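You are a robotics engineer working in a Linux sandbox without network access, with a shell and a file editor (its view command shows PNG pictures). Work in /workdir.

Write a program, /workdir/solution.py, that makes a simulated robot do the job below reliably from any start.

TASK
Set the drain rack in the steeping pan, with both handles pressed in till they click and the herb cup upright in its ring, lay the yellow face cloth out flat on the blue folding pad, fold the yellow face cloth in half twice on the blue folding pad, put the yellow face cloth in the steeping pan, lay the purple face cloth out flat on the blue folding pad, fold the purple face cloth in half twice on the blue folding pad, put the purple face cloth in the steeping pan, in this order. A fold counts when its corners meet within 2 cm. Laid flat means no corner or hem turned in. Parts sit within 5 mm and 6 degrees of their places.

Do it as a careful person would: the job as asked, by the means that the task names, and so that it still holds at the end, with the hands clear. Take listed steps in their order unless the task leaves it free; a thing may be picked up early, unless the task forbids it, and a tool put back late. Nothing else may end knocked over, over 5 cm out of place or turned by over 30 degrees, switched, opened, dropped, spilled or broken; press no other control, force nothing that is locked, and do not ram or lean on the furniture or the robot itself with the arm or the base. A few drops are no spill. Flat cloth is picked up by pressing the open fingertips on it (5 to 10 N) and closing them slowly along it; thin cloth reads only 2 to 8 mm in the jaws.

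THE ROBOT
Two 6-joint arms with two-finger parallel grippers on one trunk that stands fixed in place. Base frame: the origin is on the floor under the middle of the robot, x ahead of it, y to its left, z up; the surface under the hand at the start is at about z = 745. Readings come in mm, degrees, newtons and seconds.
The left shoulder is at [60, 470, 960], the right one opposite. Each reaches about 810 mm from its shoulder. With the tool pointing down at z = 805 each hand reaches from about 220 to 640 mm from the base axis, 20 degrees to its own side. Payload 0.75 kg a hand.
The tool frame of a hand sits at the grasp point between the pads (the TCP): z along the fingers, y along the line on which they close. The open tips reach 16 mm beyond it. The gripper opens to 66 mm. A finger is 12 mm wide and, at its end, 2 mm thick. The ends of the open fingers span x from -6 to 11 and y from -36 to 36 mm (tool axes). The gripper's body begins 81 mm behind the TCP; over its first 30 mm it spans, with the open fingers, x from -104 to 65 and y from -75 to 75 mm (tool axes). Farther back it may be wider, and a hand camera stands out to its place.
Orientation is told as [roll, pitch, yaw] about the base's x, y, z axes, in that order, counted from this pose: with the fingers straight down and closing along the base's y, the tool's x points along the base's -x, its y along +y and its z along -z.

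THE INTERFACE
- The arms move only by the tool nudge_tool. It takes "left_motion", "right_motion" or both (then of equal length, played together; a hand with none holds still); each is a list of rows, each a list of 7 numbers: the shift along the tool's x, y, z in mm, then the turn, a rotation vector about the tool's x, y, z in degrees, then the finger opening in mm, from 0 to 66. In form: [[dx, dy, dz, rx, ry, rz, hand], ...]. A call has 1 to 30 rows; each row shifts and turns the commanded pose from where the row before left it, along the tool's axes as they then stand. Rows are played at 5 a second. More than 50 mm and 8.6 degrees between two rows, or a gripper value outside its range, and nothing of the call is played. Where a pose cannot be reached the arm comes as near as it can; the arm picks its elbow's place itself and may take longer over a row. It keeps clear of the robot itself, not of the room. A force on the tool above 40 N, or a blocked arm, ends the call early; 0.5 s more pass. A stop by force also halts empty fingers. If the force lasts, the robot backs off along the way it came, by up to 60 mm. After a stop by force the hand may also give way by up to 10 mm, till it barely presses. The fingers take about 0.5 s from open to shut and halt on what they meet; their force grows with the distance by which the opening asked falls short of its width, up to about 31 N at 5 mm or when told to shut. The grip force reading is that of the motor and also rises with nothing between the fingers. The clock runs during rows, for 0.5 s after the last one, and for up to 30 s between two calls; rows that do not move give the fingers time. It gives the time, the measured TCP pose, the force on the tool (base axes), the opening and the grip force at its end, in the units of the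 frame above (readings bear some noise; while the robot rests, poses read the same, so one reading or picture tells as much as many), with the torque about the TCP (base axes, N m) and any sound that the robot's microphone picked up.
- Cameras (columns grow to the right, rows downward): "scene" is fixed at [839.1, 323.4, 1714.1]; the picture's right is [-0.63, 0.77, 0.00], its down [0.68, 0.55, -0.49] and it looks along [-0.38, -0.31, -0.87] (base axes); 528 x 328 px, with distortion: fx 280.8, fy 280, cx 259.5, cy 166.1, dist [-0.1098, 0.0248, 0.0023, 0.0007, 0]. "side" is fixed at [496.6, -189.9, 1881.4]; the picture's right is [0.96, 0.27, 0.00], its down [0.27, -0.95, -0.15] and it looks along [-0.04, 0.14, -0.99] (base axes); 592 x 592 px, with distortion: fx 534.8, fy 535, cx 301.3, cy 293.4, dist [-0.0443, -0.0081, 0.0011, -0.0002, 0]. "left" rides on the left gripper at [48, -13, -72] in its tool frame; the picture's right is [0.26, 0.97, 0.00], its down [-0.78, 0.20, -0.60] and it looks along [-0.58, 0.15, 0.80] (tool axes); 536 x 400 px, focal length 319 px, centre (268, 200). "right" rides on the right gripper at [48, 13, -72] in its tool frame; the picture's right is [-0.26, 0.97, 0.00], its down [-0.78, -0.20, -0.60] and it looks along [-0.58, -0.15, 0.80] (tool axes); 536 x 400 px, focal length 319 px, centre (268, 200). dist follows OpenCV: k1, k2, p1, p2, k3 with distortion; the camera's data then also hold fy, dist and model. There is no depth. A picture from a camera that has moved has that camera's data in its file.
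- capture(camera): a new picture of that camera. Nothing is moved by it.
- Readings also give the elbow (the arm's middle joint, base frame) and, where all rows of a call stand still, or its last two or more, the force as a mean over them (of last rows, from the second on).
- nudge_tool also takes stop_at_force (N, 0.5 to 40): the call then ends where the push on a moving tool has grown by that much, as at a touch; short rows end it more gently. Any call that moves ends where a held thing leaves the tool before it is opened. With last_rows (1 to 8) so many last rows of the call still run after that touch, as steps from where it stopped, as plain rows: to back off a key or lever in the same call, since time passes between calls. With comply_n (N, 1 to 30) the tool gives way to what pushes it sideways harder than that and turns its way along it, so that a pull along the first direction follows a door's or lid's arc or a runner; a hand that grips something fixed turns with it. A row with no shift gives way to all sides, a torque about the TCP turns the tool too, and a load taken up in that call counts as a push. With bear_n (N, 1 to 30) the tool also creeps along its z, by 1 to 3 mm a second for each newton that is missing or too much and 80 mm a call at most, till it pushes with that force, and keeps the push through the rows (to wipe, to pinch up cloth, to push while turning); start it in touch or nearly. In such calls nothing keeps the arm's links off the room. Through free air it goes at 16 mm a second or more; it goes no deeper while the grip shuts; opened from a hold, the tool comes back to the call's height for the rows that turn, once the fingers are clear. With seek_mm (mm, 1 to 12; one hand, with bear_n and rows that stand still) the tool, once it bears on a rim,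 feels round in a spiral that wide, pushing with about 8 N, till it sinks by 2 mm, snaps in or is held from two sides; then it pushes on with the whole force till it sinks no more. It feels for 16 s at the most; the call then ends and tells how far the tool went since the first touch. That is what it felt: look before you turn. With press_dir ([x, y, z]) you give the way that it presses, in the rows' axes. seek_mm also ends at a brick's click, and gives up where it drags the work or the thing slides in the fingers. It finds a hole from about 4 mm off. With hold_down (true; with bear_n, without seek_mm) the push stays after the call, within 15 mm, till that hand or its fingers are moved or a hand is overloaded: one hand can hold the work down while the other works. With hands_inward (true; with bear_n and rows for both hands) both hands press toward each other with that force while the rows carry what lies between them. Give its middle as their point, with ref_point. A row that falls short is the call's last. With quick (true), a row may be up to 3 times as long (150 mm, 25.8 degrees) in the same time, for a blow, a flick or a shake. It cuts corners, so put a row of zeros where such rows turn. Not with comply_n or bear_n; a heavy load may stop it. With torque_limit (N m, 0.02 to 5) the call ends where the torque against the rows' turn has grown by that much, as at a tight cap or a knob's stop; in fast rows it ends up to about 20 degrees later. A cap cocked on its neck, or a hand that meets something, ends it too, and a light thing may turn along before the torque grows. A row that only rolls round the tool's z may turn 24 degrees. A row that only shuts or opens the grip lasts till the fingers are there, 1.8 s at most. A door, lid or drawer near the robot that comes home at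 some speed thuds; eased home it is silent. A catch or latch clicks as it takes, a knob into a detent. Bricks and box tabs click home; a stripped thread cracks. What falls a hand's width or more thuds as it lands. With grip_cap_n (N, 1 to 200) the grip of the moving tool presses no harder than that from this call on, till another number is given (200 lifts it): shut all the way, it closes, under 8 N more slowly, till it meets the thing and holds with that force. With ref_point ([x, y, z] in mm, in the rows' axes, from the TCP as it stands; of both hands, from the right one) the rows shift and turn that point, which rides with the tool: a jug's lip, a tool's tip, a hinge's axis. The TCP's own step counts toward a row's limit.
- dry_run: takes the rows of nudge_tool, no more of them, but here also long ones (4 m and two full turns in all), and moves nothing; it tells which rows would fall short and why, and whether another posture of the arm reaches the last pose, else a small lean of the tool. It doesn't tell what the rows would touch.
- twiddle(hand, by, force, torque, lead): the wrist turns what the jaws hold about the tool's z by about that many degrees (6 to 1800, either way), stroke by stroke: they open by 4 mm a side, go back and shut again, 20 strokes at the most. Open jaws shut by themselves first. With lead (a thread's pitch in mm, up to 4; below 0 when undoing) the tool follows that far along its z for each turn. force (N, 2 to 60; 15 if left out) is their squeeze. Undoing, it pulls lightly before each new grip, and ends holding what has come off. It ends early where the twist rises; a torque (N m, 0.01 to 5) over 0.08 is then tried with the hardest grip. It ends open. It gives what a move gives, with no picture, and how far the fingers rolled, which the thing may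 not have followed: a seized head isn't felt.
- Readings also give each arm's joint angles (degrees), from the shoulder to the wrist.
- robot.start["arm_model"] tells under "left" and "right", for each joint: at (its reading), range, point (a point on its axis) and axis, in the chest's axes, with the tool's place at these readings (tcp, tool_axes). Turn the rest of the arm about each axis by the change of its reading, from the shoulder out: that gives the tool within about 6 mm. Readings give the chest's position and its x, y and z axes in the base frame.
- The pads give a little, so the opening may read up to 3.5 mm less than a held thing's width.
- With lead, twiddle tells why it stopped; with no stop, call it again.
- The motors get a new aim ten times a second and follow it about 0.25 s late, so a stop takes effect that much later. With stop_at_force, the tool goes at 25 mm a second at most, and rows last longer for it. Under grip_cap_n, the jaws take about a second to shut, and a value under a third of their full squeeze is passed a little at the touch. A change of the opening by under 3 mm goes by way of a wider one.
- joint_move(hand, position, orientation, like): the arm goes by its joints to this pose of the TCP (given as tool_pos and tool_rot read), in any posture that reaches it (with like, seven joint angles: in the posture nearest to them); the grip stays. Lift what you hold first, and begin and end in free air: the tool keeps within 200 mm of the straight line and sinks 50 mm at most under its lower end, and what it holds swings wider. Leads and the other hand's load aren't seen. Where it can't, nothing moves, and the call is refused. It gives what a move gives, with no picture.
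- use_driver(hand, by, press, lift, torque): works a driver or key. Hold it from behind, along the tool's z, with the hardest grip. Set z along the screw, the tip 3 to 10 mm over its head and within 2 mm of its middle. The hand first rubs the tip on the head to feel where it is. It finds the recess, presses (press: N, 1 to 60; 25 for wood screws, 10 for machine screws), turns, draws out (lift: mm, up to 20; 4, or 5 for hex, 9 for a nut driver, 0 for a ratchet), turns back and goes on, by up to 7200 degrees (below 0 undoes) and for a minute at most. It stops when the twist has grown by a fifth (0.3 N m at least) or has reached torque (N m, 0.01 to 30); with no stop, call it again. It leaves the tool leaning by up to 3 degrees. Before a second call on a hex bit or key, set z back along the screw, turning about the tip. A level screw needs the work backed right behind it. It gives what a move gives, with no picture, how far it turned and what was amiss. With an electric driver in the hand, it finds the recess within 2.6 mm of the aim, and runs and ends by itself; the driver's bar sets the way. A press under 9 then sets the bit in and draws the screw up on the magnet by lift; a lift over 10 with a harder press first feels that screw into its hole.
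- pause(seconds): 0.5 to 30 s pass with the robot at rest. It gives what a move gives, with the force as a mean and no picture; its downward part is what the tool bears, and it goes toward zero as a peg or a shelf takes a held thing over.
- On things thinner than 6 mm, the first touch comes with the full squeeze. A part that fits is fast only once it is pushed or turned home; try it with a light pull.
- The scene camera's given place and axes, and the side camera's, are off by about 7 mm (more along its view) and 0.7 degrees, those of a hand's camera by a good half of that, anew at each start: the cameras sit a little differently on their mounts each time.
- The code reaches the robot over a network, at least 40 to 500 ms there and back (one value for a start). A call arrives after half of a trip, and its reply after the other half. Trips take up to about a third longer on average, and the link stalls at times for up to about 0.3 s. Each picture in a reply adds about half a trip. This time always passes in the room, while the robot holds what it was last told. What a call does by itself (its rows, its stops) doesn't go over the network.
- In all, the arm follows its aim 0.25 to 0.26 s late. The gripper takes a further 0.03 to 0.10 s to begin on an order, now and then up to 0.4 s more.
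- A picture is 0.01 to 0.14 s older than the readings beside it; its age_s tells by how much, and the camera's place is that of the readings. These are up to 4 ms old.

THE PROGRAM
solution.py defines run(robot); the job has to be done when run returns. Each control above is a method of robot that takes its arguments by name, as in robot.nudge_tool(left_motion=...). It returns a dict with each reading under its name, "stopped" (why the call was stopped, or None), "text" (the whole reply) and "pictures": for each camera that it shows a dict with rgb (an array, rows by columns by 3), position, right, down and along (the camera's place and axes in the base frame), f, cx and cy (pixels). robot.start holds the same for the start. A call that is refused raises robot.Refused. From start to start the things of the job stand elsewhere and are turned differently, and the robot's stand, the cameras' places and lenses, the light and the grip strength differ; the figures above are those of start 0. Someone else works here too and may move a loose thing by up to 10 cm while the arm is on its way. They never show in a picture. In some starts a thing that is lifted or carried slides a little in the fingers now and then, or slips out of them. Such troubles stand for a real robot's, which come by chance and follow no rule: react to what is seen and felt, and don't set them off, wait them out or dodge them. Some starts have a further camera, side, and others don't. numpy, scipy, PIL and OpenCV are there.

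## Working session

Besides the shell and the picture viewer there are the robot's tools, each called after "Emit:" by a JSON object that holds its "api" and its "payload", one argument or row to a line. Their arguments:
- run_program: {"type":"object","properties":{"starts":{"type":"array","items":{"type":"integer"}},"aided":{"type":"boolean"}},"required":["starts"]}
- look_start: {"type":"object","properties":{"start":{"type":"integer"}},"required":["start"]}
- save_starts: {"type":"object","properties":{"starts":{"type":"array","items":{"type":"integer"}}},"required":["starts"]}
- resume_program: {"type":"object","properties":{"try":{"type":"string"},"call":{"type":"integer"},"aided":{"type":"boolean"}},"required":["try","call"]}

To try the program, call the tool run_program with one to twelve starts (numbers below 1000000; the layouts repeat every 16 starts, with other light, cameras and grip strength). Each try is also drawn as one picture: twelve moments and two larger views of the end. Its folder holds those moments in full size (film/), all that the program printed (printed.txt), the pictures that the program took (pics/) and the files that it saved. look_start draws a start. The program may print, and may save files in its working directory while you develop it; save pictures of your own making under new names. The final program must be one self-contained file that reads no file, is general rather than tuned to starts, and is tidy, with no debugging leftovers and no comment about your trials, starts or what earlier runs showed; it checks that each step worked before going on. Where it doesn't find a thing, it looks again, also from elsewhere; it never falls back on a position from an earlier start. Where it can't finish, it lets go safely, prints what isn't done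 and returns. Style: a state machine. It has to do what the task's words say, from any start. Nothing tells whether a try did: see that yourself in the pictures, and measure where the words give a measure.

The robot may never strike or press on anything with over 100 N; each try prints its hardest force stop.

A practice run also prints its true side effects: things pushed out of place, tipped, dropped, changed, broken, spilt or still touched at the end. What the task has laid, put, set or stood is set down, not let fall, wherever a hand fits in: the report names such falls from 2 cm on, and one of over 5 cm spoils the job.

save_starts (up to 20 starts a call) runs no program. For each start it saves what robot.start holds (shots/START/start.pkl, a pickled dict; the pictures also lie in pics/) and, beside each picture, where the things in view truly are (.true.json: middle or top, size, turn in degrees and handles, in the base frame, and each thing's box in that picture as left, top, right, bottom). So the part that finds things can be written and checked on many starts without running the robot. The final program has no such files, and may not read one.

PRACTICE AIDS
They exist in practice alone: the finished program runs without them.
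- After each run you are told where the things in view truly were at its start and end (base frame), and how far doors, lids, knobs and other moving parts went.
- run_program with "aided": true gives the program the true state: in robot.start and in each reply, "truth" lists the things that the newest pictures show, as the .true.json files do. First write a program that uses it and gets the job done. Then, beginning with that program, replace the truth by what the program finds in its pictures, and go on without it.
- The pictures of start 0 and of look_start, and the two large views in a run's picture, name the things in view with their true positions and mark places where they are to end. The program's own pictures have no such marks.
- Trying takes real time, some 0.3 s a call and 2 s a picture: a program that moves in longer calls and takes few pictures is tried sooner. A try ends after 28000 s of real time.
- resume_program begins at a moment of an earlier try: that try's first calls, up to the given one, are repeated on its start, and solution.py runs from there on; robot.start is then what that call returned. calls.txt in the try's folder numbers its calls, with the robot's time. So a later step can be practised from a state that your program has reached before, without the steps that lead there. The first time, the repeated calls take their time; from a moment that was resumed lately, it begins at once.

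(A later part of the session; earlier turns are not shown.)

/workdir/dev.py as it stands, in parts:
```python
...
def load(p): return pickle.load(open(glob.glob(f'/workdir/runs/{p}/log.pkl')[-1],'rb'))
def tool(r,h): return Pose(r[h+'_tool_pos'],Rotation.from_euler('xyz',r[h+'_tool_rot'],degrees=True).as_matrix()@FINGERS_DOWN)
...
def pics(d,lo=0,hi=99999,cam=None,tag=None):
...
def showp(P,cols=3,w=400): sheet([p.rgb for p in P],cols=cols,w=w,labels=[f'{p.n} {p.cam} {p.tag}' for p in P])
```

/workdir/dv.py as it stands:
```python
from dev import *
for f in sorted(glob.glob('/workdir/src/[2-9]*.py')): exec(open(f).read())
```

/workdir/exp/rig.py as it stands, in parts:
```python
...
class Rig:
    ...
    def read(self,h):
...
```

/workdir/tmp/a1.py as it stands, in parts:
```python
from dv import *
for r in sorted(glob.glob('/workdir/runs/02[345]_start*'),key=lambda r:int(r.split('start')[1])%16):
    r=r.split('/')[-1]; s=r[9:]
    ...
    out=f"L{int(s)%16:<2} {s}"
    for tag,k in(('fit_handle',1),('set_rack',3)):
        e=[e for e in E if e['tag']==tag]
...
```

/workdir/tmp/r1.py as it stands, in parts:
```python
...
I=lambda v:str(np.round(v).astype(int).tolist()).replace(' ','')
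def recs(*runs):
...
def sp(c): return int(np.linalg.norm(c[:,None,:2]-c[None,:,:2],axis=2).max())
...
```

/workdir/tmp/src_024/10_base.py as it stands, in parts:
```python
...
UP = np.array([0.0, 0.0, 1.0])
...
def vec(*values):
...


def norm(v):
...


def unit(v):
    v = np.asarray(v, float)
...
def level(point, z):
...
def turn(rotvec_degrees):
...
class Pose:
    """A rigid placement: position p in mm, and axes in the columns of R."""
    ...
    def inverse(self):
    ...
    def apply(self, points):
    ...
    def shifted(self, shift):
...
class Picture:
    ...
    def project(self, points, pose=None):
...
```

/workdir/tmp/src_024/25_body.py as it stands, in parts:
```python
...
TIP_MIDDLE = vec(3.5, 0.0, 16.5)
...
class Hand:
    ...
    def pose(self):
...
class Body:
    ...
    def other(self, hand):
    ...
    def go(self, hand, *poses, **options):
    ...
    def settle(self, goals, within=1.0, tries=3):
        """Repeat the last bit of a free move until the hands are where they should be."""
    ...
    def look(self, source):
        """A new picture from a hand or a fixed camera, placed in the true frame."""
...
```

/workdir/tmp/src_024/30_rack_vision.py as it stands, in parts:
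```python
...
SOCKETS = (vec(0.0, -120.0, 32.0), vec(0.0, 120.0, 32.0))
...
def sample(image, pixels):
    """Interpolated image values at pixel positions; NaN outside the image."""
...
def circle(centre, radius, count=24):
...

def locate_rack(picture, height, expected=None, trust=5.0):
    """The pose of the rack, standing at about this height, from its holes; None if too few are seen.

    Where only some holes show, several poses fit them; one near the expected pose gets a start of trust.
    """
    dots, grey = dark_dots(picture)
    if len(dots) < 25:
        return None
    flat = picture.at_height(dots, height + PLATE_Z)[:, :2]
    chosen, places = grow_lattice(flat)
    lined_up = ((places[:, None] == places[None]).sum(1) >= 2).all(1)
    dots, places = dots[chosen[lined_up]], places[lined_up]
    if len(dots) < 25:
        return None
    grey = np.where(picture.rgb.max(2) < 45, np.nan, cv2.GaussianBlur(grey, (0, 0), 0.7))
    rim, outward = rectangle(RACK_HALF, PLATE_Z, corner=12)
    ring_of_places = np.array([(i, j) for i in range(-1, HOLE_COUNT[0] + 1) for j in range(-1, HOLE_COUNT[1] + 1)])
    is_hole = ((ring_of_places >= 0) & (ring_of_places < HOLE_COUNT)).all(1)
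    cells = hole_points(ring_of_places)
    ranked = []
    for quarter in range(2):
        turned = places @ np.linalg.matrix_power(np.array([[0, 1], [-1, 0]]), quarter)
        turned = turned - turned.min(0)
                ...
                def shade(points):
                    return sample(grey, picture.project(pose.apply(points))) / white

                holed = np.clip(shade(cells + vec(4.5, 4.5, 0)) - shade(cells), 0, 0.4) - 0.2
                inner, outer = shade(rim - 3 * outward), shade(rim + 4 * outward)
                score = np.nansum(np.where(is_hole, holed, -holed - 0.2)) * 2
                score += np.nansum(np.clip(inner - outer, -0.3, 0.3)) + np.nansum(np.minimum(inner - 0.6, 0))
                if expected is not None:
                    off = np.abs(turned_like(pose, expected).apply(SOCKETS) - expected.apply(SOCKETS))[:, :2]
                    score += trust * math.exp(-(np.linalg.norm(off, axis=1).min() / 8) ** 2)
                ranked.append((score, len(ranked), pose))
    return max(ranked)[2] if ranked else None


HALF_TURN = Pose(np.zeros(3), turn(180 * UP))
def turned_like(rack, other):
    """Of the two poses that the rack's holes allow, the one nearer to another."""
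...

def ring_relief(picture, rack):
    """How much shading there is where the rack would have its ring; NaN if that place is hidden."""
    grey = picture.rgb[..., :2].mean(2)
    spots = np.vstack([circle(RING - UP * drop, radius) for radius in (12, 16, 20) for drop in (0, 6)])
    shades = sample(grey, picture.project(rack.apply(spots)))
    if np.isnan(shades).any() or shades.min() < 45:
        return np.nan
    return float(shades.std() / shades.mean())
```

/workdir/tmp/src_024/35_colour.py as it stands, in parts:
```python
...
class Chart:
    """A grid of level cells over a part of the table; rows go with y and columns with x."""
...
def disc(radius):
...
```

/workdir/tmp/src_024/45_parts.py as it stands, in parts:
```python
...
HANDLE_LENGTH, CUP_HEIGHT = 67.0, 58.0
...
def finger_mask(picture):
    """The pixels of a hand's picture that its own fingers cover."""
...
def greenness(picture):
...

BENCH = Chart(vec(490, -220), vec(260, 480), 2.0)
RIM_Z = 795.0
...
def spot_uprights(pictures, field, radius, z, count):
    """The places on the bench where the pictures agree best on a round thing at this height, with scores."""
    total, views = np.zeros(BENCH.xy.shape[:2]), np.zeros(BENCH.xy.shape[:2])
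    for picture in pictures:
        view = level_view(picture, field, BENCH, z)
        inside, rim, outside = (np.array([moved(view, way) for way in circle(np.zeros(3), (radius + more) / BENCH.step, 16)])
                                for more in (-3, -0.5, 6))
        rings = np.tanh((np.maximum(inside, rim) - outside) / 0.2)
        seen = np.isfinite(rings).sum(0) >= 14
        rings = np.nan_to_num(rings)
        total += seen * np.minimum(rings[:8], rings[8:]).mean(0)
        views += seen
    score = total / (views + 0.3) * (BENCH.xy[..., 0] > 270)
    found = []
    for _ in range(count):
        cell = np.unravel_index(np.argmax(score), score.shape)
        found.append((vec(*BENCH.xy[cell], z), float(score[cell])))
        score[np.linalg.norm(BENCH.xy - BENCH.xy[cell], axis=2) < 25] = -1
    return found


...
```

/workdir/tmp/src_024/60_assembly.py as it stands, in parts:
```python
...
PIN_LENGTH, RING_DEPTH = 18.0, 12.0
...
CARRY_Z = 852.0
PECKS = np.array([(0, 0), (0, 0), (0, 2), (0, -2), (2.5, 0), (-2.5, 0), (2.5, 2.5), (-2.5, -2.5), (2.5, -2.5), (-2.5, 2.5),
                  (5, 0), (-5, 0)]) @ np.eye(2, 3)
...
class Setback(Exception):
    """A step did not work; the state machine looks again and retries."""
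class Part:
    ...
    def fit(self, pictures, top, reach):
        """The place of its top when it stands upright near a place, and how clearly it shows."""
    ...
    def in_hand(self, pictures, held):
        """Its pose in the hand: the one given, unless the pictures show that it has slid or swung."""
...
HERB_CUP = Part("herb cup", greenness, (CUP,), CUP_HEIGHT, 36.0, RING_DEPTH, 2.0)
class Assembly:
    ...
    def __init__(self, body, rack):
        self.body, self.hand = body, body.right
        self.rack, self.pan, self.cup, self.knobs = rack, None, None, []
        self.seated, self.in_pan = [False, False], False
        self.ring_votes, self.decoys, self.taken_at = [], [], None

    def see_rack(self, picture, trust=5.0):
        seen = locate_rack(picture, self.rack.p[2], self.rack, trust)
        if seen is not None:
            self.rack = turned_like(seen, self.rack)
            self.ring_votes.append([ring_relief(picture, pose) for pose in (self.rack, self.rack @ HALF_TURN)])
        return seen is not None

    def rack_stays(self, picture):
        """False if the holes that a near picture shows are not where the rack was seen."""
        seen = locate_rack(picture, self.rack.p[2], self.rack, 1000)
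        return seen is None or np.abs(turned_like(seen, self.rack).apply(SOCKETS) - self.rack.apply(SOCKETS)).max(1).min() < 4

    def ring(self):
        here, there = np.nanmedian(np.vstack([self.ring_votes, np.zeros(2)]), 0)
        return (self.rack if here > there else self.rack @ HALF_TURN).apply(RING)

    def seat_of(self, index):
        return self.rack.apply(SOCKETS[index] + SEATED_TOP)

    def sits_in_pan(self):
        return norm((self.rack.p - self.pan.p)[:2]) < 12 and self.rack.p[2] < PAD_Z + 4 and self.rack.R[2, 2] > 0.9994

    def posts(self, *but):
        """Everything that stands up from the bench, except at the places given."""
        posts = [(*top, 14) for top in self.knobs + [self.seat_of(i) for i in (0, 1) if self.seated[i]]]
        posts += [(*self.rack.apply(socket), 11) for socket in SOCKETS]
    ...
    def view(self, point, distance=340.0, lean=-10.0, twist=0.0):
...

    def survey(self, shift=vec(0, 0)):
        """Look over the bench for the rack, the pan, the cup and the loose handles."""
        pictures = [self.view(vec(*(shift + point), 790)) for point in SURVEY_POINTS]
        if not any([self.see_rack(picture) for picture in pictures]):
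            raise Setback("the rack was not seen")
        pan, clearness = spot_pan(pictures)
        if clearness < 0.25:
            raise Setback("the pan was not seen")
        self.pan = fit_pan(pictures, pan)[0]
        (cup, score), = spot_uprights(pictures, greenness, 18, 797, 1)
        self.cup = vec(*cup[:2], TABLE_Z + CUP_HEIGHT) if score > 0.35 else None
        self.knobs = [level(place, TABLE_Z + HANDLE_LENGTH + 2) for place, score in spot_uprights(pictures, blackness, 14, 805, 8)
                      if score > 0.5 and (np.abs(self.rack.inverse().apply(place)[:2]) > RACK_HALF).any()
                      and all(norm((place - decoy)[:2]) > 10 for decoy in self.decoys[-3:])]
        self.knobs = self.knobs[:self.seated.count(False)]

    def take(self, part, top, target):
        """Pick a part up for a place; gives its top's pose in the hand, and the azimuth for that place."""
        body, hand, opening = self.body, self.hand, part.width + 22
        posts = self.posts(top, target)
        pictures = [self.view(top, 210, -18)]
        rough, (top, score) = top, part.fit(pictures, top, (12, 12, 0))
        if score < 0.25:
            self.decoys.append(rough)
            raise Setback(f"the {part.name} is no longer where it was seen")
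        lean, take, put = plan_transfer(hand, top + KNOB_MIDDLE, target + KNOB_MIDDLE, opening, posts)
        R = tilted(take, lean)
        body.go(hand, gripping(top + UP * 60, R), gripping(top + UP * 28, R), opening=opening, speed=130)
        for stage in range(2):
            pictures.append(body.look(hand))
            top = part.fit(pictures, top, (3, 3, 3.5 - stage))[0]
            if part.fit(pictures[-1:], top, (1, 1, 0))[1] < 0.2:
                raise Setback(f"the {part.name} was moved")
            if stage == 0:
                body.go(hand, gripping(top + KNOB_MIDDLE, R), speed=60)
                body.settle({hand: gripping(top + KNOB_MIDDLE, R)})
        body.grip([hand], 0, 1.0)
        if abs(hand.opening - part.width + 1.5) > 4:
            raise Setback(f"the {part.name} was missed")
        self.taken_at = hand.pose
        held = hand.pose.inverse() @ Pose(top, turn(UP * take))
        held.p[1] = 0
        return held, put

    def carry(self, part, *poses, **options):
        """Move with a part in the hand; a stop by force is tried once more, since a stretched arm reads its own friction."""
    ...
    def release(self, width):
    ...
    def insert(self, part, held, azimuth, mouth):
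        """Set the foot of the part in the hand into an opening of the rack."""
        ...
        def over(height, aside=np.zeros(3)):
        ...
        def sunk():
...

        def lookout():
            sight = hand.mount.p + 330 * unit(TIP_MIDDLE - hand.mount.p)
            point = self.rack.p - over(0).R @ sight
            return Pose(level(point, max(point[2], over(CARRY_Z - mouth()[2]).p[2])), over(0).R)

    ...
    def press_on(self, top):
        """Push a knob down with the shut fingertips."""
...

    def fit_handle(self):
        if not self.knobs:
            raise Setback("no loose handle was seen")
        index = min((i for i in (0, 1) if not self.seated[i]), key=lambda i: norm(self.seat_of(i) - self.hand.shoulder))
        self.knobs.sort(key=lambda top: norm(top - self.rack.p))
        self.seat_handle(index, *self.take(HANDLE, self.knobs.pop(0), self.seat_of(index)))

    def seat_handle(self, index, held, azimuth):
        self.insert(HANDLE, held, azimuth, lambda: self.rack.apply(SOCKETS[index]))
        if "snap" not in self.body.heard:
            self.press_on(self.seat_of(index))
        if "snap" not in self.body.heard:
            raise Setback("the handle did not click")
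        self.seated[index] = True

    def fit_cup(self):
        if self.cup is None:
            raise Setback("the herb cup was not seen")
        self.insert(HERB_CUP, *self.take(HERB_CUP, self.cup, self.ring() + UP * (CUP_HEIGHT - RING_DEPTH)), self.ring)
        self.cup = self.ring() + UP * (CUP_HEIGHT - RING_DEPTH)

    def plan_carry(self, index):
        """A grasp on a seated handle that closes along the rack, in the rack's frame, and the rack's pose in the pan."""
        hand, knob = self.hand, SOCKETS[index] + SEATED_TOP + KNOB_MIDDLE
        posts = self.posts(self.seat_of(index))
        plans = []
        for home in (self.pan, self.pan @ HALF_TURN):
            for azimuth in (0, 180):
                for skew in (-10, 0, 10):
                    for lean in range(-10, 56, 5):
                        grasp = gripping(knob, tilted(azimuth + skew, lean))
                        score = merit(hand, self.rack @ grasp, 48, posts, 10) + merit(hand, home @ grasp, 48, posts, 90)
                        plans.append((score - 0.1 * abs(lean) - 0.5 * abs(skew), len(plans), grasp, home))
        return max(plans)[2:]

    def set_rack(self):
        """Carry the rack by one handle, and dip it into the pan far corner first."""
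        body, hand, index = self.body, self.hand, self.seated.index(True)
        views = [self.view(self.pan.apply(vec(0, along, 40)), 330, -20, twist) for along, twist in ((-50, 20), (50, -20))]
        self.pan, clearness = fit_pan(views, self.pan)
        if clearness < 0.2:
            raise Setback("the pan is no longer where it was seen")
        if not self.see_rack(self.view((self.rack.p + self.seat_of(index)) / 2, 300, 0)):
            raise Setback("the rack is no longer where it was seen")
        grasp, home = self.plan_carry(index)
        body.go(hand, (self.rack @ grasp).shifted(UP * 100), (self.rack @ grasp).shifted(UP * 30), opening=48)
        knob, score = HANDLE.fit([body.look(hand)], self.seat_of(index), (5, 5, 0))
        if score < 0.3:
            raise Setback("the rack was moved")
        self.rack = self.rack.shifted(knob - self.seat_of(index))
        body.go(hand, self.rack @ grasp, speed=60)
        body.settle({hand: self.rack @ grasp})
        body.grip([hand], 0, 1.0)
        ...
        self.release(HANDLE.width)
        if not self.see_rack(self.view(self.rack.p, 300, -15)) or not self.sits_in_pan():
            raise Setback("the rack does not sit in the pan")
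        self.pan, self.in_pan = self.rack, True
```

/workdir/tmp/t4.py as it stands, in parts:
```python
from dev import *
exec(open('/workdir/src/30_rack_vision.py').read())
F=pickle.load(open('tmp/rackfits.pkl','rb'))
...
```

```bash
cd /workdir; ./py - <<'E'
from dv import *
P=pics('025_start63',104,150)
for p in P:
    h=p.e['hands']['right']
    print(p.n,p.tag[:5],h['p'].round(),round(h['opening']),[(t['name'][:2],[int(x) for x in t['centre']],t['tilt']) for t in p.e['truth'] if t['name'] in('drain rack','herb cup')])
Q=pics('025_start68',66,125,None,'set_rack')
for p in Q:
    h=p.e['hands']['right']
    print(p.n,p.tag[:5],h['p'].round(),round(h['opening']),[(t['name'][:2],[int(x) for x in t['centre']],t['tilt'],t['yaw']) for t in p.e['truth'] if t['name'] in('drain rack','steeping pan')])
showp(P[3:9]+Q[4:6],4,400)
E
sed -n 114,126p runs/025_start63/calls.txt | tr '\n' ';'
```

```text
106 fit_c [ 297. -386.  932.] 48 [('dr', [547, -330, 765], 0), ('he', [308, -393, 774], 0)]
108 fit_c [ 308. -400.  841.] 58 [('dr', [547, -330, 765], 0), ('he', [308, -393, 774], 0)]
111 fit_c [ 306. -398.  801.] 58 [('dr', [547, -330, 765], 0), ('he', [308, -393, 774], 0)]
114 fit_c [ 391. -466.  909.] 35 [('dr', [547, -330, 765], 0), ('he', [394, -459, 882], 1)]
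116 fit_c [ 689. -264.  851.] 34 [('dr', [548, -330, 765], 0), ('he', [689, -253, 824], 1)]
123 fit_c [ 689. -278.  859.] 34 [('dr', [548, -330, 765], 0), ('he', [689, -269, 837], 4)]
125 fit_c [ 690. -276.  846.] 34 [('dr', [548, -330, 765], 0), ('he', [690, -266, 825], 3)]
132 fit_c [ 683. -271.  839.] 34 [('dr', [548, -330, 765], 0), ('he', [681, -263, 845], 2)]
134 fit_c [ 682. -274.  819.] 34 [('dr', [548, -330, 765], 0), ('he', [680, -266, 825], 2)]
147  [ 478. -325.  996.] 56 [('dr', [548, -330, 765], 0), ('he', [594, -293, 776], 90)]
150  [ 302. -330. 1054.] 56 [('dr', [548, -330, 765], 0), ('he', [594, -293, 776], 90)]
67 set_r [ 490. -305. 1024.] 66 [('dr', [541, 40, 763], 1, 91.0), ('st', [495, -280, 770], 0, -90.0)]
69 set_r [ 417. -220. 1024.] 66 [('dr', [541, 40, 763], 1, 91.0), ('st', [495, -280, 770], 0, -90.0)]
71 set_r [395. -26. 972.] 66 [('dr', [541, 40, 763], 1, 91.0), ('st', [495, -280, 770], 0, -90.0)]
73 set_r [426.  43. 857.] 48 [('dr', [541, 40, 763], 1, 91.0), ('st', [495, -280, 770], 0, -90.0)]
81 set_r [ 378. -280.  919.] 25 [('dr', [500, -287, 854], 0, 89.0), ('st', [495, -280, 770], 0, -90.0)]
88 set_r [ 467. -262.  974.] 48 [('dr', [505, -293, 784], 13, 91.0), ('st', [504, -285, 770], 0, -89.0)]
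104 set_r [ 499. -307. 1023.] 66 [('dr', [505, -293, 784], 13, 91.0), ('st', [504, -285, 770], 0, -89.0)]
106 set_r [ 428. -229. 1024.] 66 [('dr', [505, -293, 784], 13, 91.0), ('st', [504, -285, 770], 0, -89.0)]
108 set_r [ 361. -305. 1000.] 66 [('dr', [505, -293, 784], 13, 91.0), ('st', [504, -285, 770], 0, -89.0)]
110 set_r [ 388. -279.  875.] 48 [('dr', [505, -293, 784], 13, 91.0), ('st', [504, -285, 770], 0, -89.0)]
117 set_r [ 387. -282.  909.] 27 [('dr', [506, -288, 842], 2, 91.0), ('st', [507, -285, 770], 0, -89.0)]
124 set_r [ 472. -275.  963.] 48 [('dr', [510, -287, 765], 0, 91.0), ('st', [510, -286, 770], 0, -89.0)]
114 176.8 s capture;115 181.9 s nudge_tool;116 182.0 s capture;117 183.7 s nudge_tool;118 184.9 s nudge_tool;119 186.1 s nudge_tool;120 187.2 s nudge_tool;121 189.7 s nudge_tool;122 191.1 s nudge_tool;123 191.2 s capture;124 192.6 s nudge_tool;125 192.6 s capture;126 194.2 s nudge_tool;
```

View /workdir/tmp/a.png

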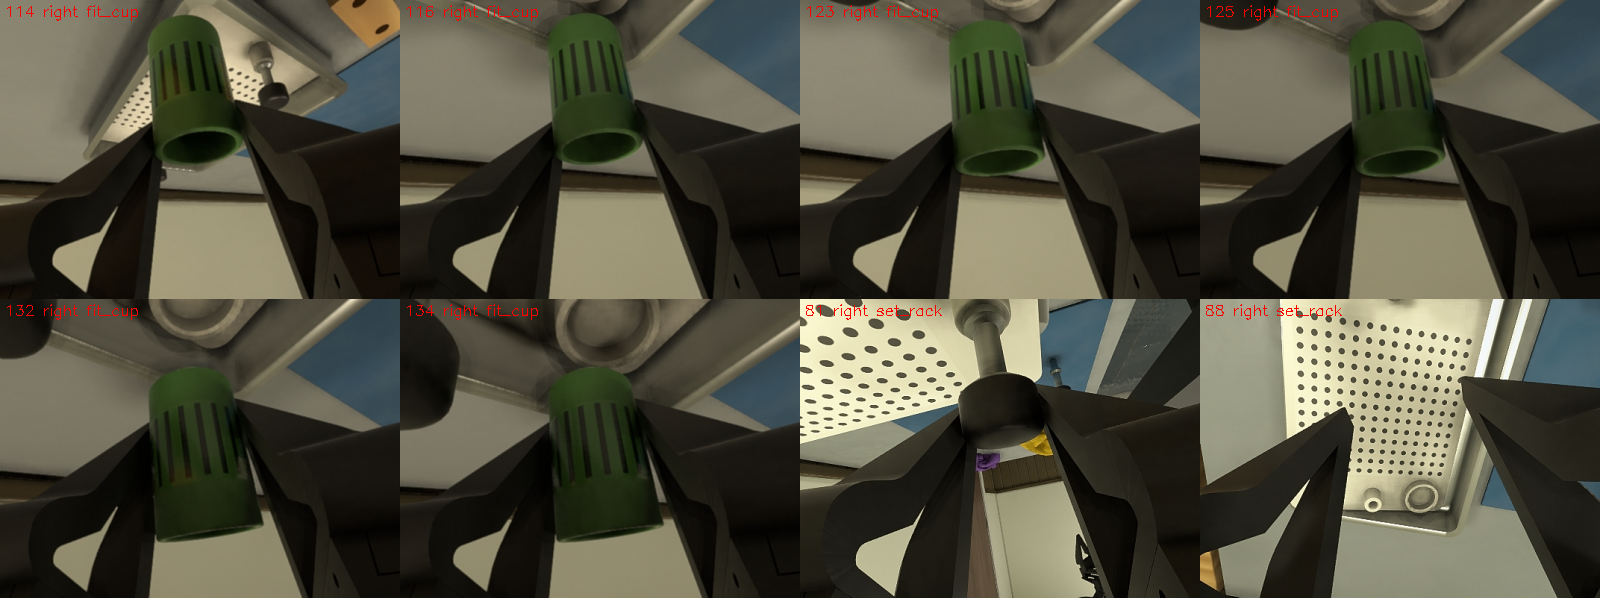

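```bash
cd /workdir; grep -h -A1 "heard: snap" runs/02[1-5]_start*/dev.log | grep -v '^--' | paste - - | awk '{n=$2; if (match($0,/\[[0-9]+\]/)) {m=substr($0,RSTART+1,RLENGTH-2); d[m-n]++}} END{for(k in d) printf "%s:%s ",k,d[k]; print ""}'
cat > tmp/a2.py <<'E'
from dv import *
import sys
src=open('/workdir/src/30_rack_vision.py').read().replace("return max(ranked)[2] if ranked else None","return ranked")
g=dict(globals()); exec(src,g)
g2=dict(globals()); exec(src.replace("grey = np.where(picture.rgb.max(2) < 45, np.nan,","grey = np.where((picture.rgb.max(2) < 45) | finger_mask(picture) | (cv2.dilate(greenness(picture), disc(3)) > 0), np.nan,"),g2)
out=[]
for r in sorted(glob.glob('/workdir/runs/02[345]_start*'))[int(sys.argv[1])::2]:
    r=r.split('/')[-1]
    for p in pics(r,41,165,['right']):
        if p.tag not in('fit_handle','fit_cup') or p.opening>38: continue
        t=[t for t in p.e['truth'] if t['name']=='drain rack']
        if not t: continue
        T=Pose(level(t[0]['centre'],749),turn(UP*t[0]['yaw'])); row=[r[9:],p.n,p.tag[4:7],int(p.tool.p[2])]
        for G in(g,g2):
            R=G['locate_rack'](p,749)
            if not R: row.append(None); continue
            d=[np.linalg.norm((turned_like(x[2],T).apply(SOCKETS)-T.apply(SOCKETS))[:,:2],axis=1).max() for x in R]
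            good=[x[0] for x,e in zip(R,d) if e<11]; bad=[x[0] for x,e in zip(R,d) if e>=11]
            row.append(round(max(good,default=-99)-max(bad,default=-50),1))
        out.append(row)
pickle.dump(out,open(f'/workdir/tmp/a2_{sys.argv[1]}.pkl','wb'))
E
(timeout 280 ./py tmp/a2.py 0 & timeout 280 ./py tmp/a2.py 1; wait); ./py - <<'E'
import pickle
o=sum((pickle.load(open(f'/workdir/tmp/a2_{k}.pkl','rb')) for k in(0,1)),[])
print(len(o),sum(r[4] is None for r in o))
for hi in(1,0):
    s=[r for r in o if r[4] is not None and (r[3]>885)==hi]; print('high' if hi else 'near',len(s),[r for r in s if min(r[4:])<0])
E
```

```text
1:1 3:114 
238 84
high 87 [['38', 94, 'han', 922, np.float32(-2.3), np.float32(-1.5)], ['64', 93, 'han', 917, np.float32(-1.7), np.float32(-1.6)], ['47', 92, 'han', 918, np.float32(-1.3), np.float32(0.9)], ['63', 92, 'han', 918, np.float32(-123.7), np.float32(-115.6)], ['63', 114, 'cup', 909, np.float32(-72.3), np.float32(-97.4)], ['69', 119, 'cup', 907, np.float32(4.4), np.float32(-2.4)]]
near 67 [['40', 110, 'cup', 847, np.float32(-6.1), np.float32(-0.4)], ['46', 119, 'cup', 844, np.float32(3.2), np.float32(-0.8)], ['48', 118, 'cup', 852, np.float32(6.3), np.float32(-0.1)], ['64', 117, 'cup', 852, np.float32(3.4), np.float32(-0.3)], ['68', 52, 'han', 871, np.float32(-5.1), np.float32(-0.6)], ['70', 55, 'han', 867, np.float32(-104.6), np.float32(-104.6)], ['49', 52, 'han', 870, np.float32(-8.1), np.float32(-4.4)], ['51', 52, 'han', 870, np.float32(2.0), np.float32(-0.3)], ['53', 52, 'han', 870, np.float32(-0.9), np.float32(0.0)], ['65', 111, 'cup', 847, np.float32(-3.2), np.float32(-0.9)], ['67', 53, 'han', 868, np.float32(-3.7), np.float32(1.2)]]
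```

```bash
cd /workdir; grep -c "pull_free" runs/025_start*/dev.log | tr '\n' ' ' | sed 's/runs.025_start//g;s/.dev.log//g'; for s in 65 68 64 61; do grep -m2 "> pull_free" runs/025_start$s/dev.log; done; ./py - <<'E'
from dv import *
import re
Q=[]
for s in (65,68,64,61):
    m=re.search(r'> pull_free \[(\d+)\]',open(f'/workdir/runs/025_start{s}/dev.log').read())
    if m: n=int(m[1]); Q+=pics(f'025_start{s}',n-2,n)
showp(Q,3,400)
E
```

```text
60:0 61:0 62:0 63:1 64:17 65:9 66:0 67:0 68:1 69:0 70:0 71:0 > pull_free [197] t=333.6 real=578
> pull_free [259] t=448.3 real=854
> pull_free [237] t=457.0 real=731
> pull_free [150] t=306.8 real=430
> pull_free [175] t=371.1 real=555
```

View /workdir/tmp/a.png

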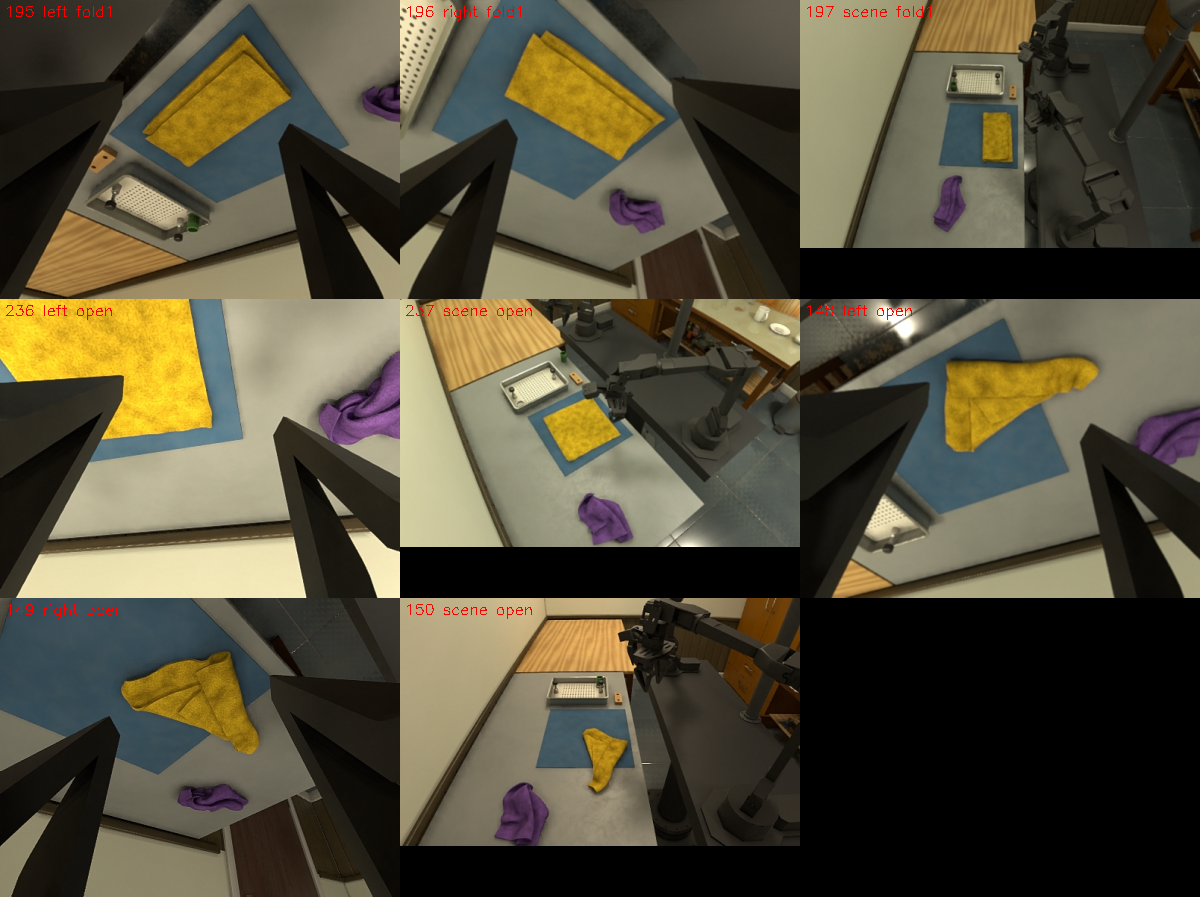

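```bash
cd /workdir; grep -B6 -m1 "> pull_free" runs/025_start68/dev.log | cut -c1-260; ./py - <<'E'
from dv import *
Q=pics('021_start21',276,310,['left','right'])[:4]+pics('024_start48',628,660,['left','right'])[:4]
showp(Q,4,330)
for p in Q: print(p.n,p.cam,p.tool.p.round(),round(p.opening))
E
```

```text
  P r scoop skew 35 roll 12.0 spot [566.4, -50.2] az 52 span 44 lean 36 off [2.2, -0.4, 5.1] F [12.0, 6.0, 10.0] shut [1.6, -2.0, 1.3] jaw 1.8
  C fold_once_pinched [[553, -76, 757], [577, 191, 776], [310, 215, 752], [300, -59, 764]] sides [268, 269, 274, 253] open 0.99 top 776.0
   # 232 nudge_tool 448.1 stopped in row 7 (right hand): the held thing left the tool; the commanded pose is now the measured one []
SETBACK fold_once the cloth slipped out of the fingers
> recover [232] t=448.1 real=711
== cloth yellow {'f1_high': 22, 'f1_rise': 55, 'f1_aside': -8, 'f2_roll': 26, 'f2_high': 26, 'f2_share': 0.45, 'f2_rise': 60, 'st_share': 0.4, 'st_roll': 21, 'st_carry': 24, 'st_lay': 24}
> pull_free [237] t=457.0 real=731
276 left [443. -97. 784.] 4
279 left [ 245.   95. 1040.] 66
280 right [ 272. -180. 1096.] 66
282 left [ 157.   84. 1116.] 66
631 left [ 291.  204. 1096.] 66
632 right [ 279.  -51. 1051.] 66
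634 left [ 454.  512. 1045.] 66
636 left [ 345.  657. 1060.] 66
```

View /workdir/tmp/a.png

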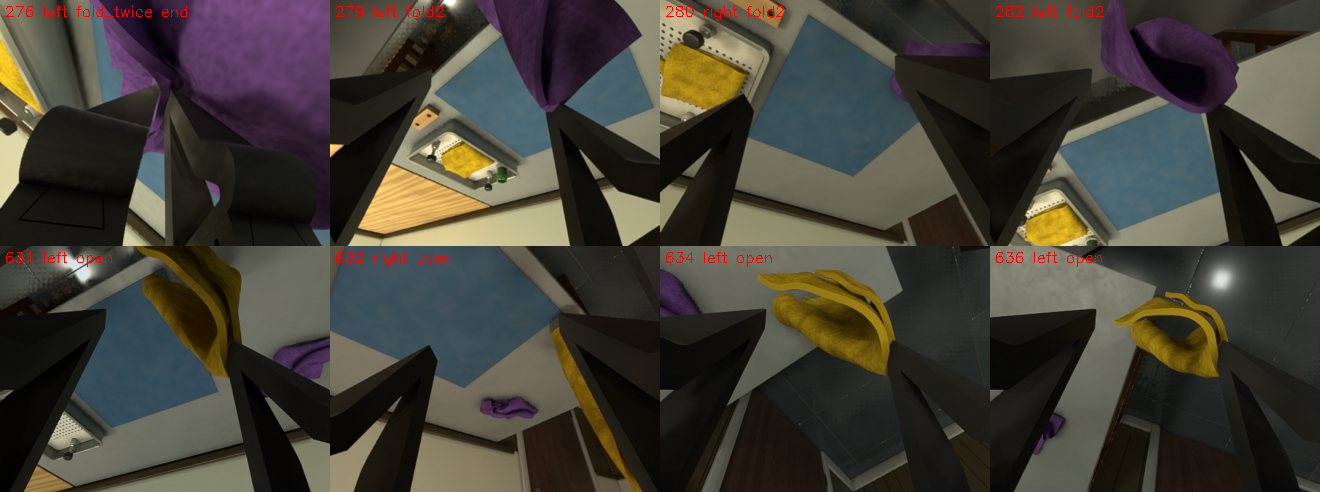

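```bash
cd /workdir; cp -r src tmp/src_025
python3 - <<'E'
import re
f='/workdir/src/60_assembly.py'; s=open(f).read()
def sub(a,b):
    global s
    assert s.count(a)==1,a
    s=s.replace(a,b)
sub('''    def rack_stays(self, picture):
        """False if the holes that a near picture shows are not where the rack was seen."""
        seen = locate_rack(picture, self.rack.p[2], self.rack, 1000)
        return seen is None or np.abs(turned_like(seen, self.rack).apply(SOCKETS) - self.rack.apply(SOCKETS)).max(1).min() < 4
''','''    def rack_stays(self, picture):
        """False if the holes that a near picture shows are not where the rack was seen."""
        seen = locate_rack(picture, self.rack.p[2], self.rack, 1000)
        return seen is None or racks_apart(seen, self.rack).min() < 5

    def find_rack(self, pictures):
        """Take pictures till one shows the rack where it was seen before, for a part of it alone can mislead."""
        known = [self.rack]
        for picture in pictures:
            seen = locate_rack(picture, self.rack.p[2], known[-1])
            if seen is None:
                continue
            if any(racks_apart(seen, pose).max() < 7 for pose in known):
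                self.accept_rack(picture, seen)
                return picture
            known.append(seen)
        raise Setback("the rack was not found again")
''')
sub('''    def see_rack(self, picture, trust=5.0):
        seen = locate_rack(picture, self.rack.p[2], self.rack, trust)
        if seen is not None:
            self.rack = turned_like(seen, self.rack)
            self.ring_votes.append([ring_relief(picture, pose) for pose in (self.rack, self.rack @ HALF_TURN)])
        return seen is not None
''','''    def accept_rack(self, picture, seen):
        self.rack = turned_like(seen, self.rack)
        self.ring_votes.append([ring_relief(picture, pose) for pose in (self.rack, self.rack @ HALF_TURN)])

    def see_rack(self, picture, trust=5.0):
        seen = locate_rack(picture, self.rack.p[2], self.rack, trust)
        if seen is not None:
            self.accept_rack(picture, seen)
        return seen is not None
''')
sub('''        if not any([self.see_rack(picture) for picture in pictures]):
            raise Setback("the rack was not seen")
''','''        self.find_rack(itertools.chain(sorted(pictures, key=lambda picture: norm(picture.tool.p - self.rack.p)), self.views_of_rack()))
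''')
sub('''    def survey(self, shift''','''    def views_of_rack(self, nearest=300.0):
        return (self.view(self.rack.p, nearest + more, -10, twist) for more, twist in ((0, 0), (80, 25), (80, -25), (140, 0)))

    def survey(self, shift''')
sub('''            if part.fit(pictures[-1:], top, (1, 1, 0))[1] < 0.2:
''','''            if part.fit(pictures[-1:], top, (1, 1, 0))[1] < 0.2:
                self.decoys.append(rough)
''')
a=s.index('        def lookout():'); b=s.index('    def fit_handle(self):')
s=s[:a]+'''        def lookouts():
            for distance, twist in ((330, 0), (400, 20), (400, -20), (450, 0)):
                R = turn(UP * twist) @ over(0).R
                point = self.rack.p - R @ (hand.mount.p + distance * unit(TIP_MIDDLE - hand.mount.p))
                point[2] = max(point[2], over(CARRY_Z - mouth()[2]).p[2])
                self.carry(part, Pose(level(hand.pose.p, point[2]), hand.pose.R), Pose(point, R), speed=130)
                yield body.look(hand)

        def approach():
            picture = self.find_rack(lookouts())
            self.carry(part, over(CARRY_Z - mouth()[2]), over(25), speed=110)
            return [picture, body.look(hand)]

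        pictures = approach()
        if not self.rack_stays(pictures[-1]):
            pictures = approach()
        for count, aside in enumerate(PECKS, 1):
            held = part.in_hand(pictures, held)
            body.heard = ""
            self.carry(part, over(8, aside), speed=60, spin=14)
            body.settle({hand: over(8, aside)})
            body.go(hand, over(-10, aside), speed=18, free=False, ease=False)
            if 1.8 < sunk() < 6:
                body.go(hand, *[over(-11, aside + vec(0, side, 0)) for side in (2, -2, 0)], speed=8, free=False, ease=False)
            if sunk() >= 6 and self.press_home(part, over(-part.depth, aside)):
                body.go(hand, hand.pose, free=False)
                return self.release(part.width)
            self.carry(part, hand.pose.shifted(UP * 20), over(40), speed=60)
            if count % 4 == 2:
                pictures = approach()
            else:
                pictures = [body.look(hand)]
                self.carry(part, over(18), speed=60)
                pictures.append(body.look(hand))
        raise Setback(f"the {part.name} did not go home in its hole")

    def press_home(self, part, home):
        """Push harder and harder till it clicks; the cup has no catch, and only has to reach the plate."""
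        for lead in np.arange(min(part.press, 6), part.press + 1, 4):
            self.body.go(self.hand, home.shifted(-UP * lead), speed=25, free=False, ease=False)
            if "snap" in self.body.heard:
                return True
        return part is HERB_CUP and self.hand.pose.p[2] < home.p[2] + 5

'''+s[b:]
sub('''        if "snap" not in self.body.heard:
            self.press_on(self.seat_of(index))
        if "snap" not in self.body.heard:
            raise Setback("the handle did not click")
''','')
sub('''        self.cup = self.ring() + UP * (CUP_HEIGHT - RING_DEPTH)

''','''        self.cup = self.cup_seat()
        if not self.cup_stands():
            raise Setback("the herb cup does not stand in its ring")
        self.cup_in = True

    def cup_stands(self):
        for twist in (0, 25, -25):
            top, score = HERB_CUP.fit([self.view(self.cup_seat(), 230, 5, twist)], self.cup_seat(), (9, 9, 0))
            if score > 0.3 and norm(top - self.cup_seat()) < 6:
                return True
        return False

''')
sub("self.take(HERB_CUP, self.cup, self.ring() + UP * (CUP_HEIGHT - RING_DEPTH))","self.take(HERB_CUP, self.cup, self.cup_seat())")
sub('''    def sits_in_pan(self):''','''    def cup_seat(self):
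        return self.ring() + UP * (CUP_HEIGHT - RING_DEPTH)

    def sits_in_pan(self):''')
sub("self.seated, self.in_pan = [False, False], False","self.seated, self.in_pan, self.cup_in = [False, False], False, False")
sub("score - 0.1 * abs(lean) - 0.5 * abs(skew)","score - 0.25 * abs(lean - 20) - 0.5 * abs(skew)")
sub('''        if not self.see_rack(self.view((self.rack.p + self.seat_of(index)) / 2, 300, 0)):
            raise Setback("the rack is no longer where it was seen")
''','''        self.find_rack(itertools.chain([self.view((self.rack.p + self.seat_of(index)) / 2, 300, 0)], self.views_of_rack(340)))
''')
sub('''        if not self.see_rack(self.view(self.rack.p, 300, -15)) or not self.sits_in_pan():
''','''        self.find_rack(self.views_of_rack())
        if not self.sits_in_pan():
''')
open(f,'w').write(s)
f='/workdir/src/30_rack_vision.py'; s=open(f).read()
sub('''                    off = np.abs(turned_like(pose, expected).apply(SOCKETS) - expected.apply(SOCKETS))[:, :2]
                    score += trust * math.exp(-(np.linalg.norm(off, axis=1).min() / 8) ** 2)
''','''                    score += trust * math.exp(-(racks_apart(pose, expected).min() / 8) ** 2)
''')
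sub('''def ring_relief(''','''def racks_apart(rack, other):
    """How far each socket lies from its place in another pose of the rack, seen from above."""
    return np.linalg.norm((turned_like(rack, other).apply(SOCKETS) - other.apply(SOCKETS))[:, :2], axis=1)


def ring_relief(''')
open(f,'w').write(s)
f='/workdir/src/45_parts.py'; s=open(f).read()
sub("(BENCH.xy[..., 0] > 270)","(BENCH.xy[..., 0] > 250)")
sub("BENCH = Chart(vec(490, -220), vec(260, 480), 2.0)","BENCH = Chart(vec(484, -220), vec(266, 480), 2.0)")
open(f,'w').write(s)
E
cat > tmp/a3.py <<'E'
from dv import *
for r,lo,hi in(('025_start68',154,166),('025_start61',29,41),('025_start70',29,41),('025_start60',29,41),('025_start65',29,41)):
    P=pics(r,lo,hi,None,'survey')
    print(r,[(p.round()[:2].tolist(),round(s,2)) for p,s in spot_uprights(P,greenness,18,797,2)],[(p.round()[:2].tolist(),round(s,2)) for p,s in spot_uprights(P,blackness,14,805,4)])
for r in('025_start60','025_start62','025_start63','025_start64','025_start66','025_start67','025_start69','025_start71'):
    import re
    n=int(re.search(r'ASSEMBLED (\d+)',open(f'/workdir/runs/{r}/dev.log').read())[1]); p=pics(r,n-4,n)[-1]
    t=[t for t in p.e['truth'] if t['name']=='herb cup']
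    if t: top=level(t[0]['centre'],817); q,s=HERB_CUP.fit([p],top,(9,9,0)); print(r,(q-top).round(1),round(s,2),t[0]['tilt'],t[0]['foot_top_z'],end=' | ')
E
timeout 200 ./py tmp/a3.py
```

```text
025_start68 [([266.0, -406.0], 0.81), ([678.0, -274.0], 0.06)] [([402.0, -280.0], 0.77), ([264.0, -368.0], 0.6), ([372.0, 226.0], 0.59), ([660.0, -276.0], 0.54)]
025_start61 [([298.0, -486.0], 0.83), ([420.0, -432.0], 0.02)] [([298.0, -228.0], 0.76), ([292.0, -428.0], 0.67), ([290.0, -458.0], 0.62), ([366.0, 170.0], 0.59)]
025_start70 [([340.0, -358.0], 0.74), ([252.0, -366.0], 0.08)] [([430.0, -158.0], 0.91), ([312.0, -168.0], 0.76), ([258.0, -490.0], 0.67), ([260.0, -384.0], 0.63)]
025_start60 [([294.0, -356.0], 0.76), ([636.0, -182.0], 0.07)] [([408.0, -102.0], 0.86), ([316.0, -288.0], 0.79), ([616.0, -182.0], 0.46), ([312.0, 24.0], 0.44)]
025_start65 [([300.0, -434.0], 0.83), ([572.0, -280.0], 0.03)] [([352.0, -554.0], 0.87), ([314.0, -24.0], 0.74), ([294.0, -392.0], 0.54), ([476.0, 230.0], 0.48)]
025_start60 [2.3 3.6 0. ] 0.33 0 [758.0, 816.0] | 025_start62 [-0.5  2.8  0. ] 0.49 0 [758.0, 816.0] | 025_start63 [-8.3 -4.3  0. ] 0.14 90 [751.0, 801.0] | 025_start64 [-5.4 -2.6  0. ] 0.23 0 [758.0, 816.0] | 025_start66 [ 1.8 -3.9  0. ] 0.22 0 [758.0, 816.0] | 025_start67 [ 3.2 -1.6  0. ] 0.34 0 [758.0, 816.0] | 025_start69 [3.8 0.2 0. ] 0.32 0 [758.0, 816.0] | 025_start71 [-2.5 -0.9  0. ] 0.32 0 [758.0, 816.0] | 
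```

```bash
cd /workdir; cat > tmp/a3.py <<'E'
from dv import *
import re
for r in sorted(glob.glob('/workdir/runs/02[45]_start*')):
    r=r.split('/')[-1]
    n=int(re.search(r'ASSEMBLED (\d+)',open(f'/workdir/runs/{r}/dev.log').read())[1]); p=pics(r,n-4,n)[-1]
    t=[t for t in p.e['truth'] if t['name']=='herb cup']; k=[t for t in p.e['truth'] if t['name']=='drain rack']
    if not t: continue
    top=level(t[0]['centre'],817)
    f=np.where(finger_mask(p),np.nan,greenness(p)); g=sample(f,p.project(circle(top-UP*4,14)))
    print(r[9:],t[0]['tilt'],np.isfinite(g).sum(),(g>0).sum(),end=' | ')
E
timeout 200 ./py tmp/a3.py
```

```text
48 0 24 15 | 49 0 24 22 | 50 0 12 12 | 51 0 24 24 | 52 0 24 24 | 53 0 24 24 | 54 0 24 18 | 55 0 21 21 | 56 0 24 24 | 57 0 24 24 | 58 0 12 12 | 59 0 18 18 | 60 0 24 24 | 61 0 0 0 | 62 0 24 24 | 63 90 24 12 | 64 0 24 19 | 65 0 24 24 | 66 0 16 16 | 67 0 24 24 | 68 0 0 0 | 69 0 24 24 | 70 0 0 0 | 71 0 24 24 | 
```

```bash
cd /workdir; cat > tmp/r5.py <<'E'
import sys,numpy as np
from dv import *
sys.path.insert(0,'/workdir/tmp')
from r1 import recs,sp,I
Q=[]
for D in recs(*sys.argv[1:]):
    if D.get('stowed') is None or 'off' not in D or sp(D['fold2'])>33: continue
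    v=D['v']; s=f"{D['start']}{D['colour'][0]} sh{v['st_share']} r{v['st_roll']} m{v['st_carry']},{v['st_lay']} j{D['stow_Pr']['jaw']:.0f}"
    for k in('stow_pinched','stow_held'):
        p=pics(D['dir'],D[k+'_n']-1,D[k+'_n'])[-1]; c=p.tool.inverse().apply(D[k]-D['off'])-TIP_MIDDLE
        s+=' |'+''.join(I(x) for x in c)
        if (D['start'],D['colour'][0],v['st_carry']) in((66,'p',24),(63,'y',24),(71,'y',24),(60,'y',5)): Q.append(p)
    print(s)
showp(Q[:8],4,400)
E
./py tmp/r5.py 025
```

```text
60y sh0.25 r27 m5,5 j8 |[39,-15,-11][24,-7,-25][25,-2,-27][19,13,-17] |[39,-17,-7][25,-8,-23][26,-3,-27][19,13,-17]
62y sh0.25 r21 m-20,5 j9 |[26,-12,-9][21,-22,-19][28,-5,-28][11,5,-28] |[28,-10,-14][22,-22,-22][31,-6,-30][15,4,-28]
62y sh0.4 r21 m24,24 j12 |[44,-35,-6][42,-22,-25][36,-9,-40][37,-1,-33] |[36,-42,-7][43,-25,-25][39,-14,-39][40,-5,-33]
63y sh0.4 r21 m24,24 j8 |[48,-30,-11][34,-27,-21][40,-11,-27][55,-8,-33] |[12,-36,-1][31,-24,-19][35,-9,-25][56,-4,-26]
63p sh0.25 r27 m5,5 j8 |[36,-16,-8][12,-5,-18][7,0,-25][35,8,-16] |[32,-14,-3][7,-2,-18][2,4,-24][30,12,-16]
66y sh0.25 r21 m-20,24 j8 |[40,-18,-5][25,-7,-14][15,-5,-36][16,5,-36] |[28,-23,-15][23,-5,-11][11,-4,-36][12,7,-34]
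66p sh0.4 r27 m24,24 j7 |[56,-12,-11][37,-3,-28][50,1,-28][56,4,-21] |[34,-31,-7][22,-24,-21][47,-14,-16][58,-6,-3]
66p sh0.25 r27 m-20,5 j10 |[22,-25,-4][14,-9,-12][12,-6,-32][6,5,-26] |[15,-26,-1][14,-6,-9][10,-3,-30][4,6,-23]
67y sh0.25 r27 m-20,5 j8 |[33,-13,-13][32,-7,-25][24,-1,-27][23,12,-24] |[17,-24,-20][30,-14,-19][23,-4,-25][25,2,-22]
67y sh0.4 r21 m24,24 j10 |[48,-32,-4][35,-30,-20][40,-11,-27][64,-1,-26] |[38,-37,-14][29,-32,-20][39,-9,-26][63,2,-27]
69y sh0.4 r27 m5,5 j10 |[46,-29,-6][30,-31,-16][32,-1,-24][47,6,-28] |[37,-38,0][25,-31,-21][31,-5,-21][46,-4,-25]
69p sh0.4 r27 m-20,24 j9 |[50,-29,-6][43,-14,-30][31,2,-25][36,9,-26] |[42,-37,13][37,-20,-27][33,1,-22][43,9,-17]
70y sh0.4 r27 m-20,5 j14 |[61,-17,-11][47,-20,-21][45,-5,-28][60,-3,-5] |[46,-9,4][47,-12,-13][48,-3,-26][63,3,-2]
70y sh0.4 r21 m24,24 j14 |[54,-18,-23][36,-19,-22][33,0,-34][53,-3,-33] |[51,-29,-22][39,-19,-20][34,-2,-34][53,-6,-30]
71y sh0.4 r27 m24,24 j9 |[53,-11,-22][44,-10,-28][44,3,-29][49,6,-24] |[48,-25,-19][38,-18,-29][44,-1,-29][50,1,-23]
71p sh0.25 r27 m24,24 j15 |[32,-11,-11][16,-10,-12][9,-3,-23][24,4,-19] |[31,-16,-8][15,-8,-12][8,-3,-22][24,5,-19]
```

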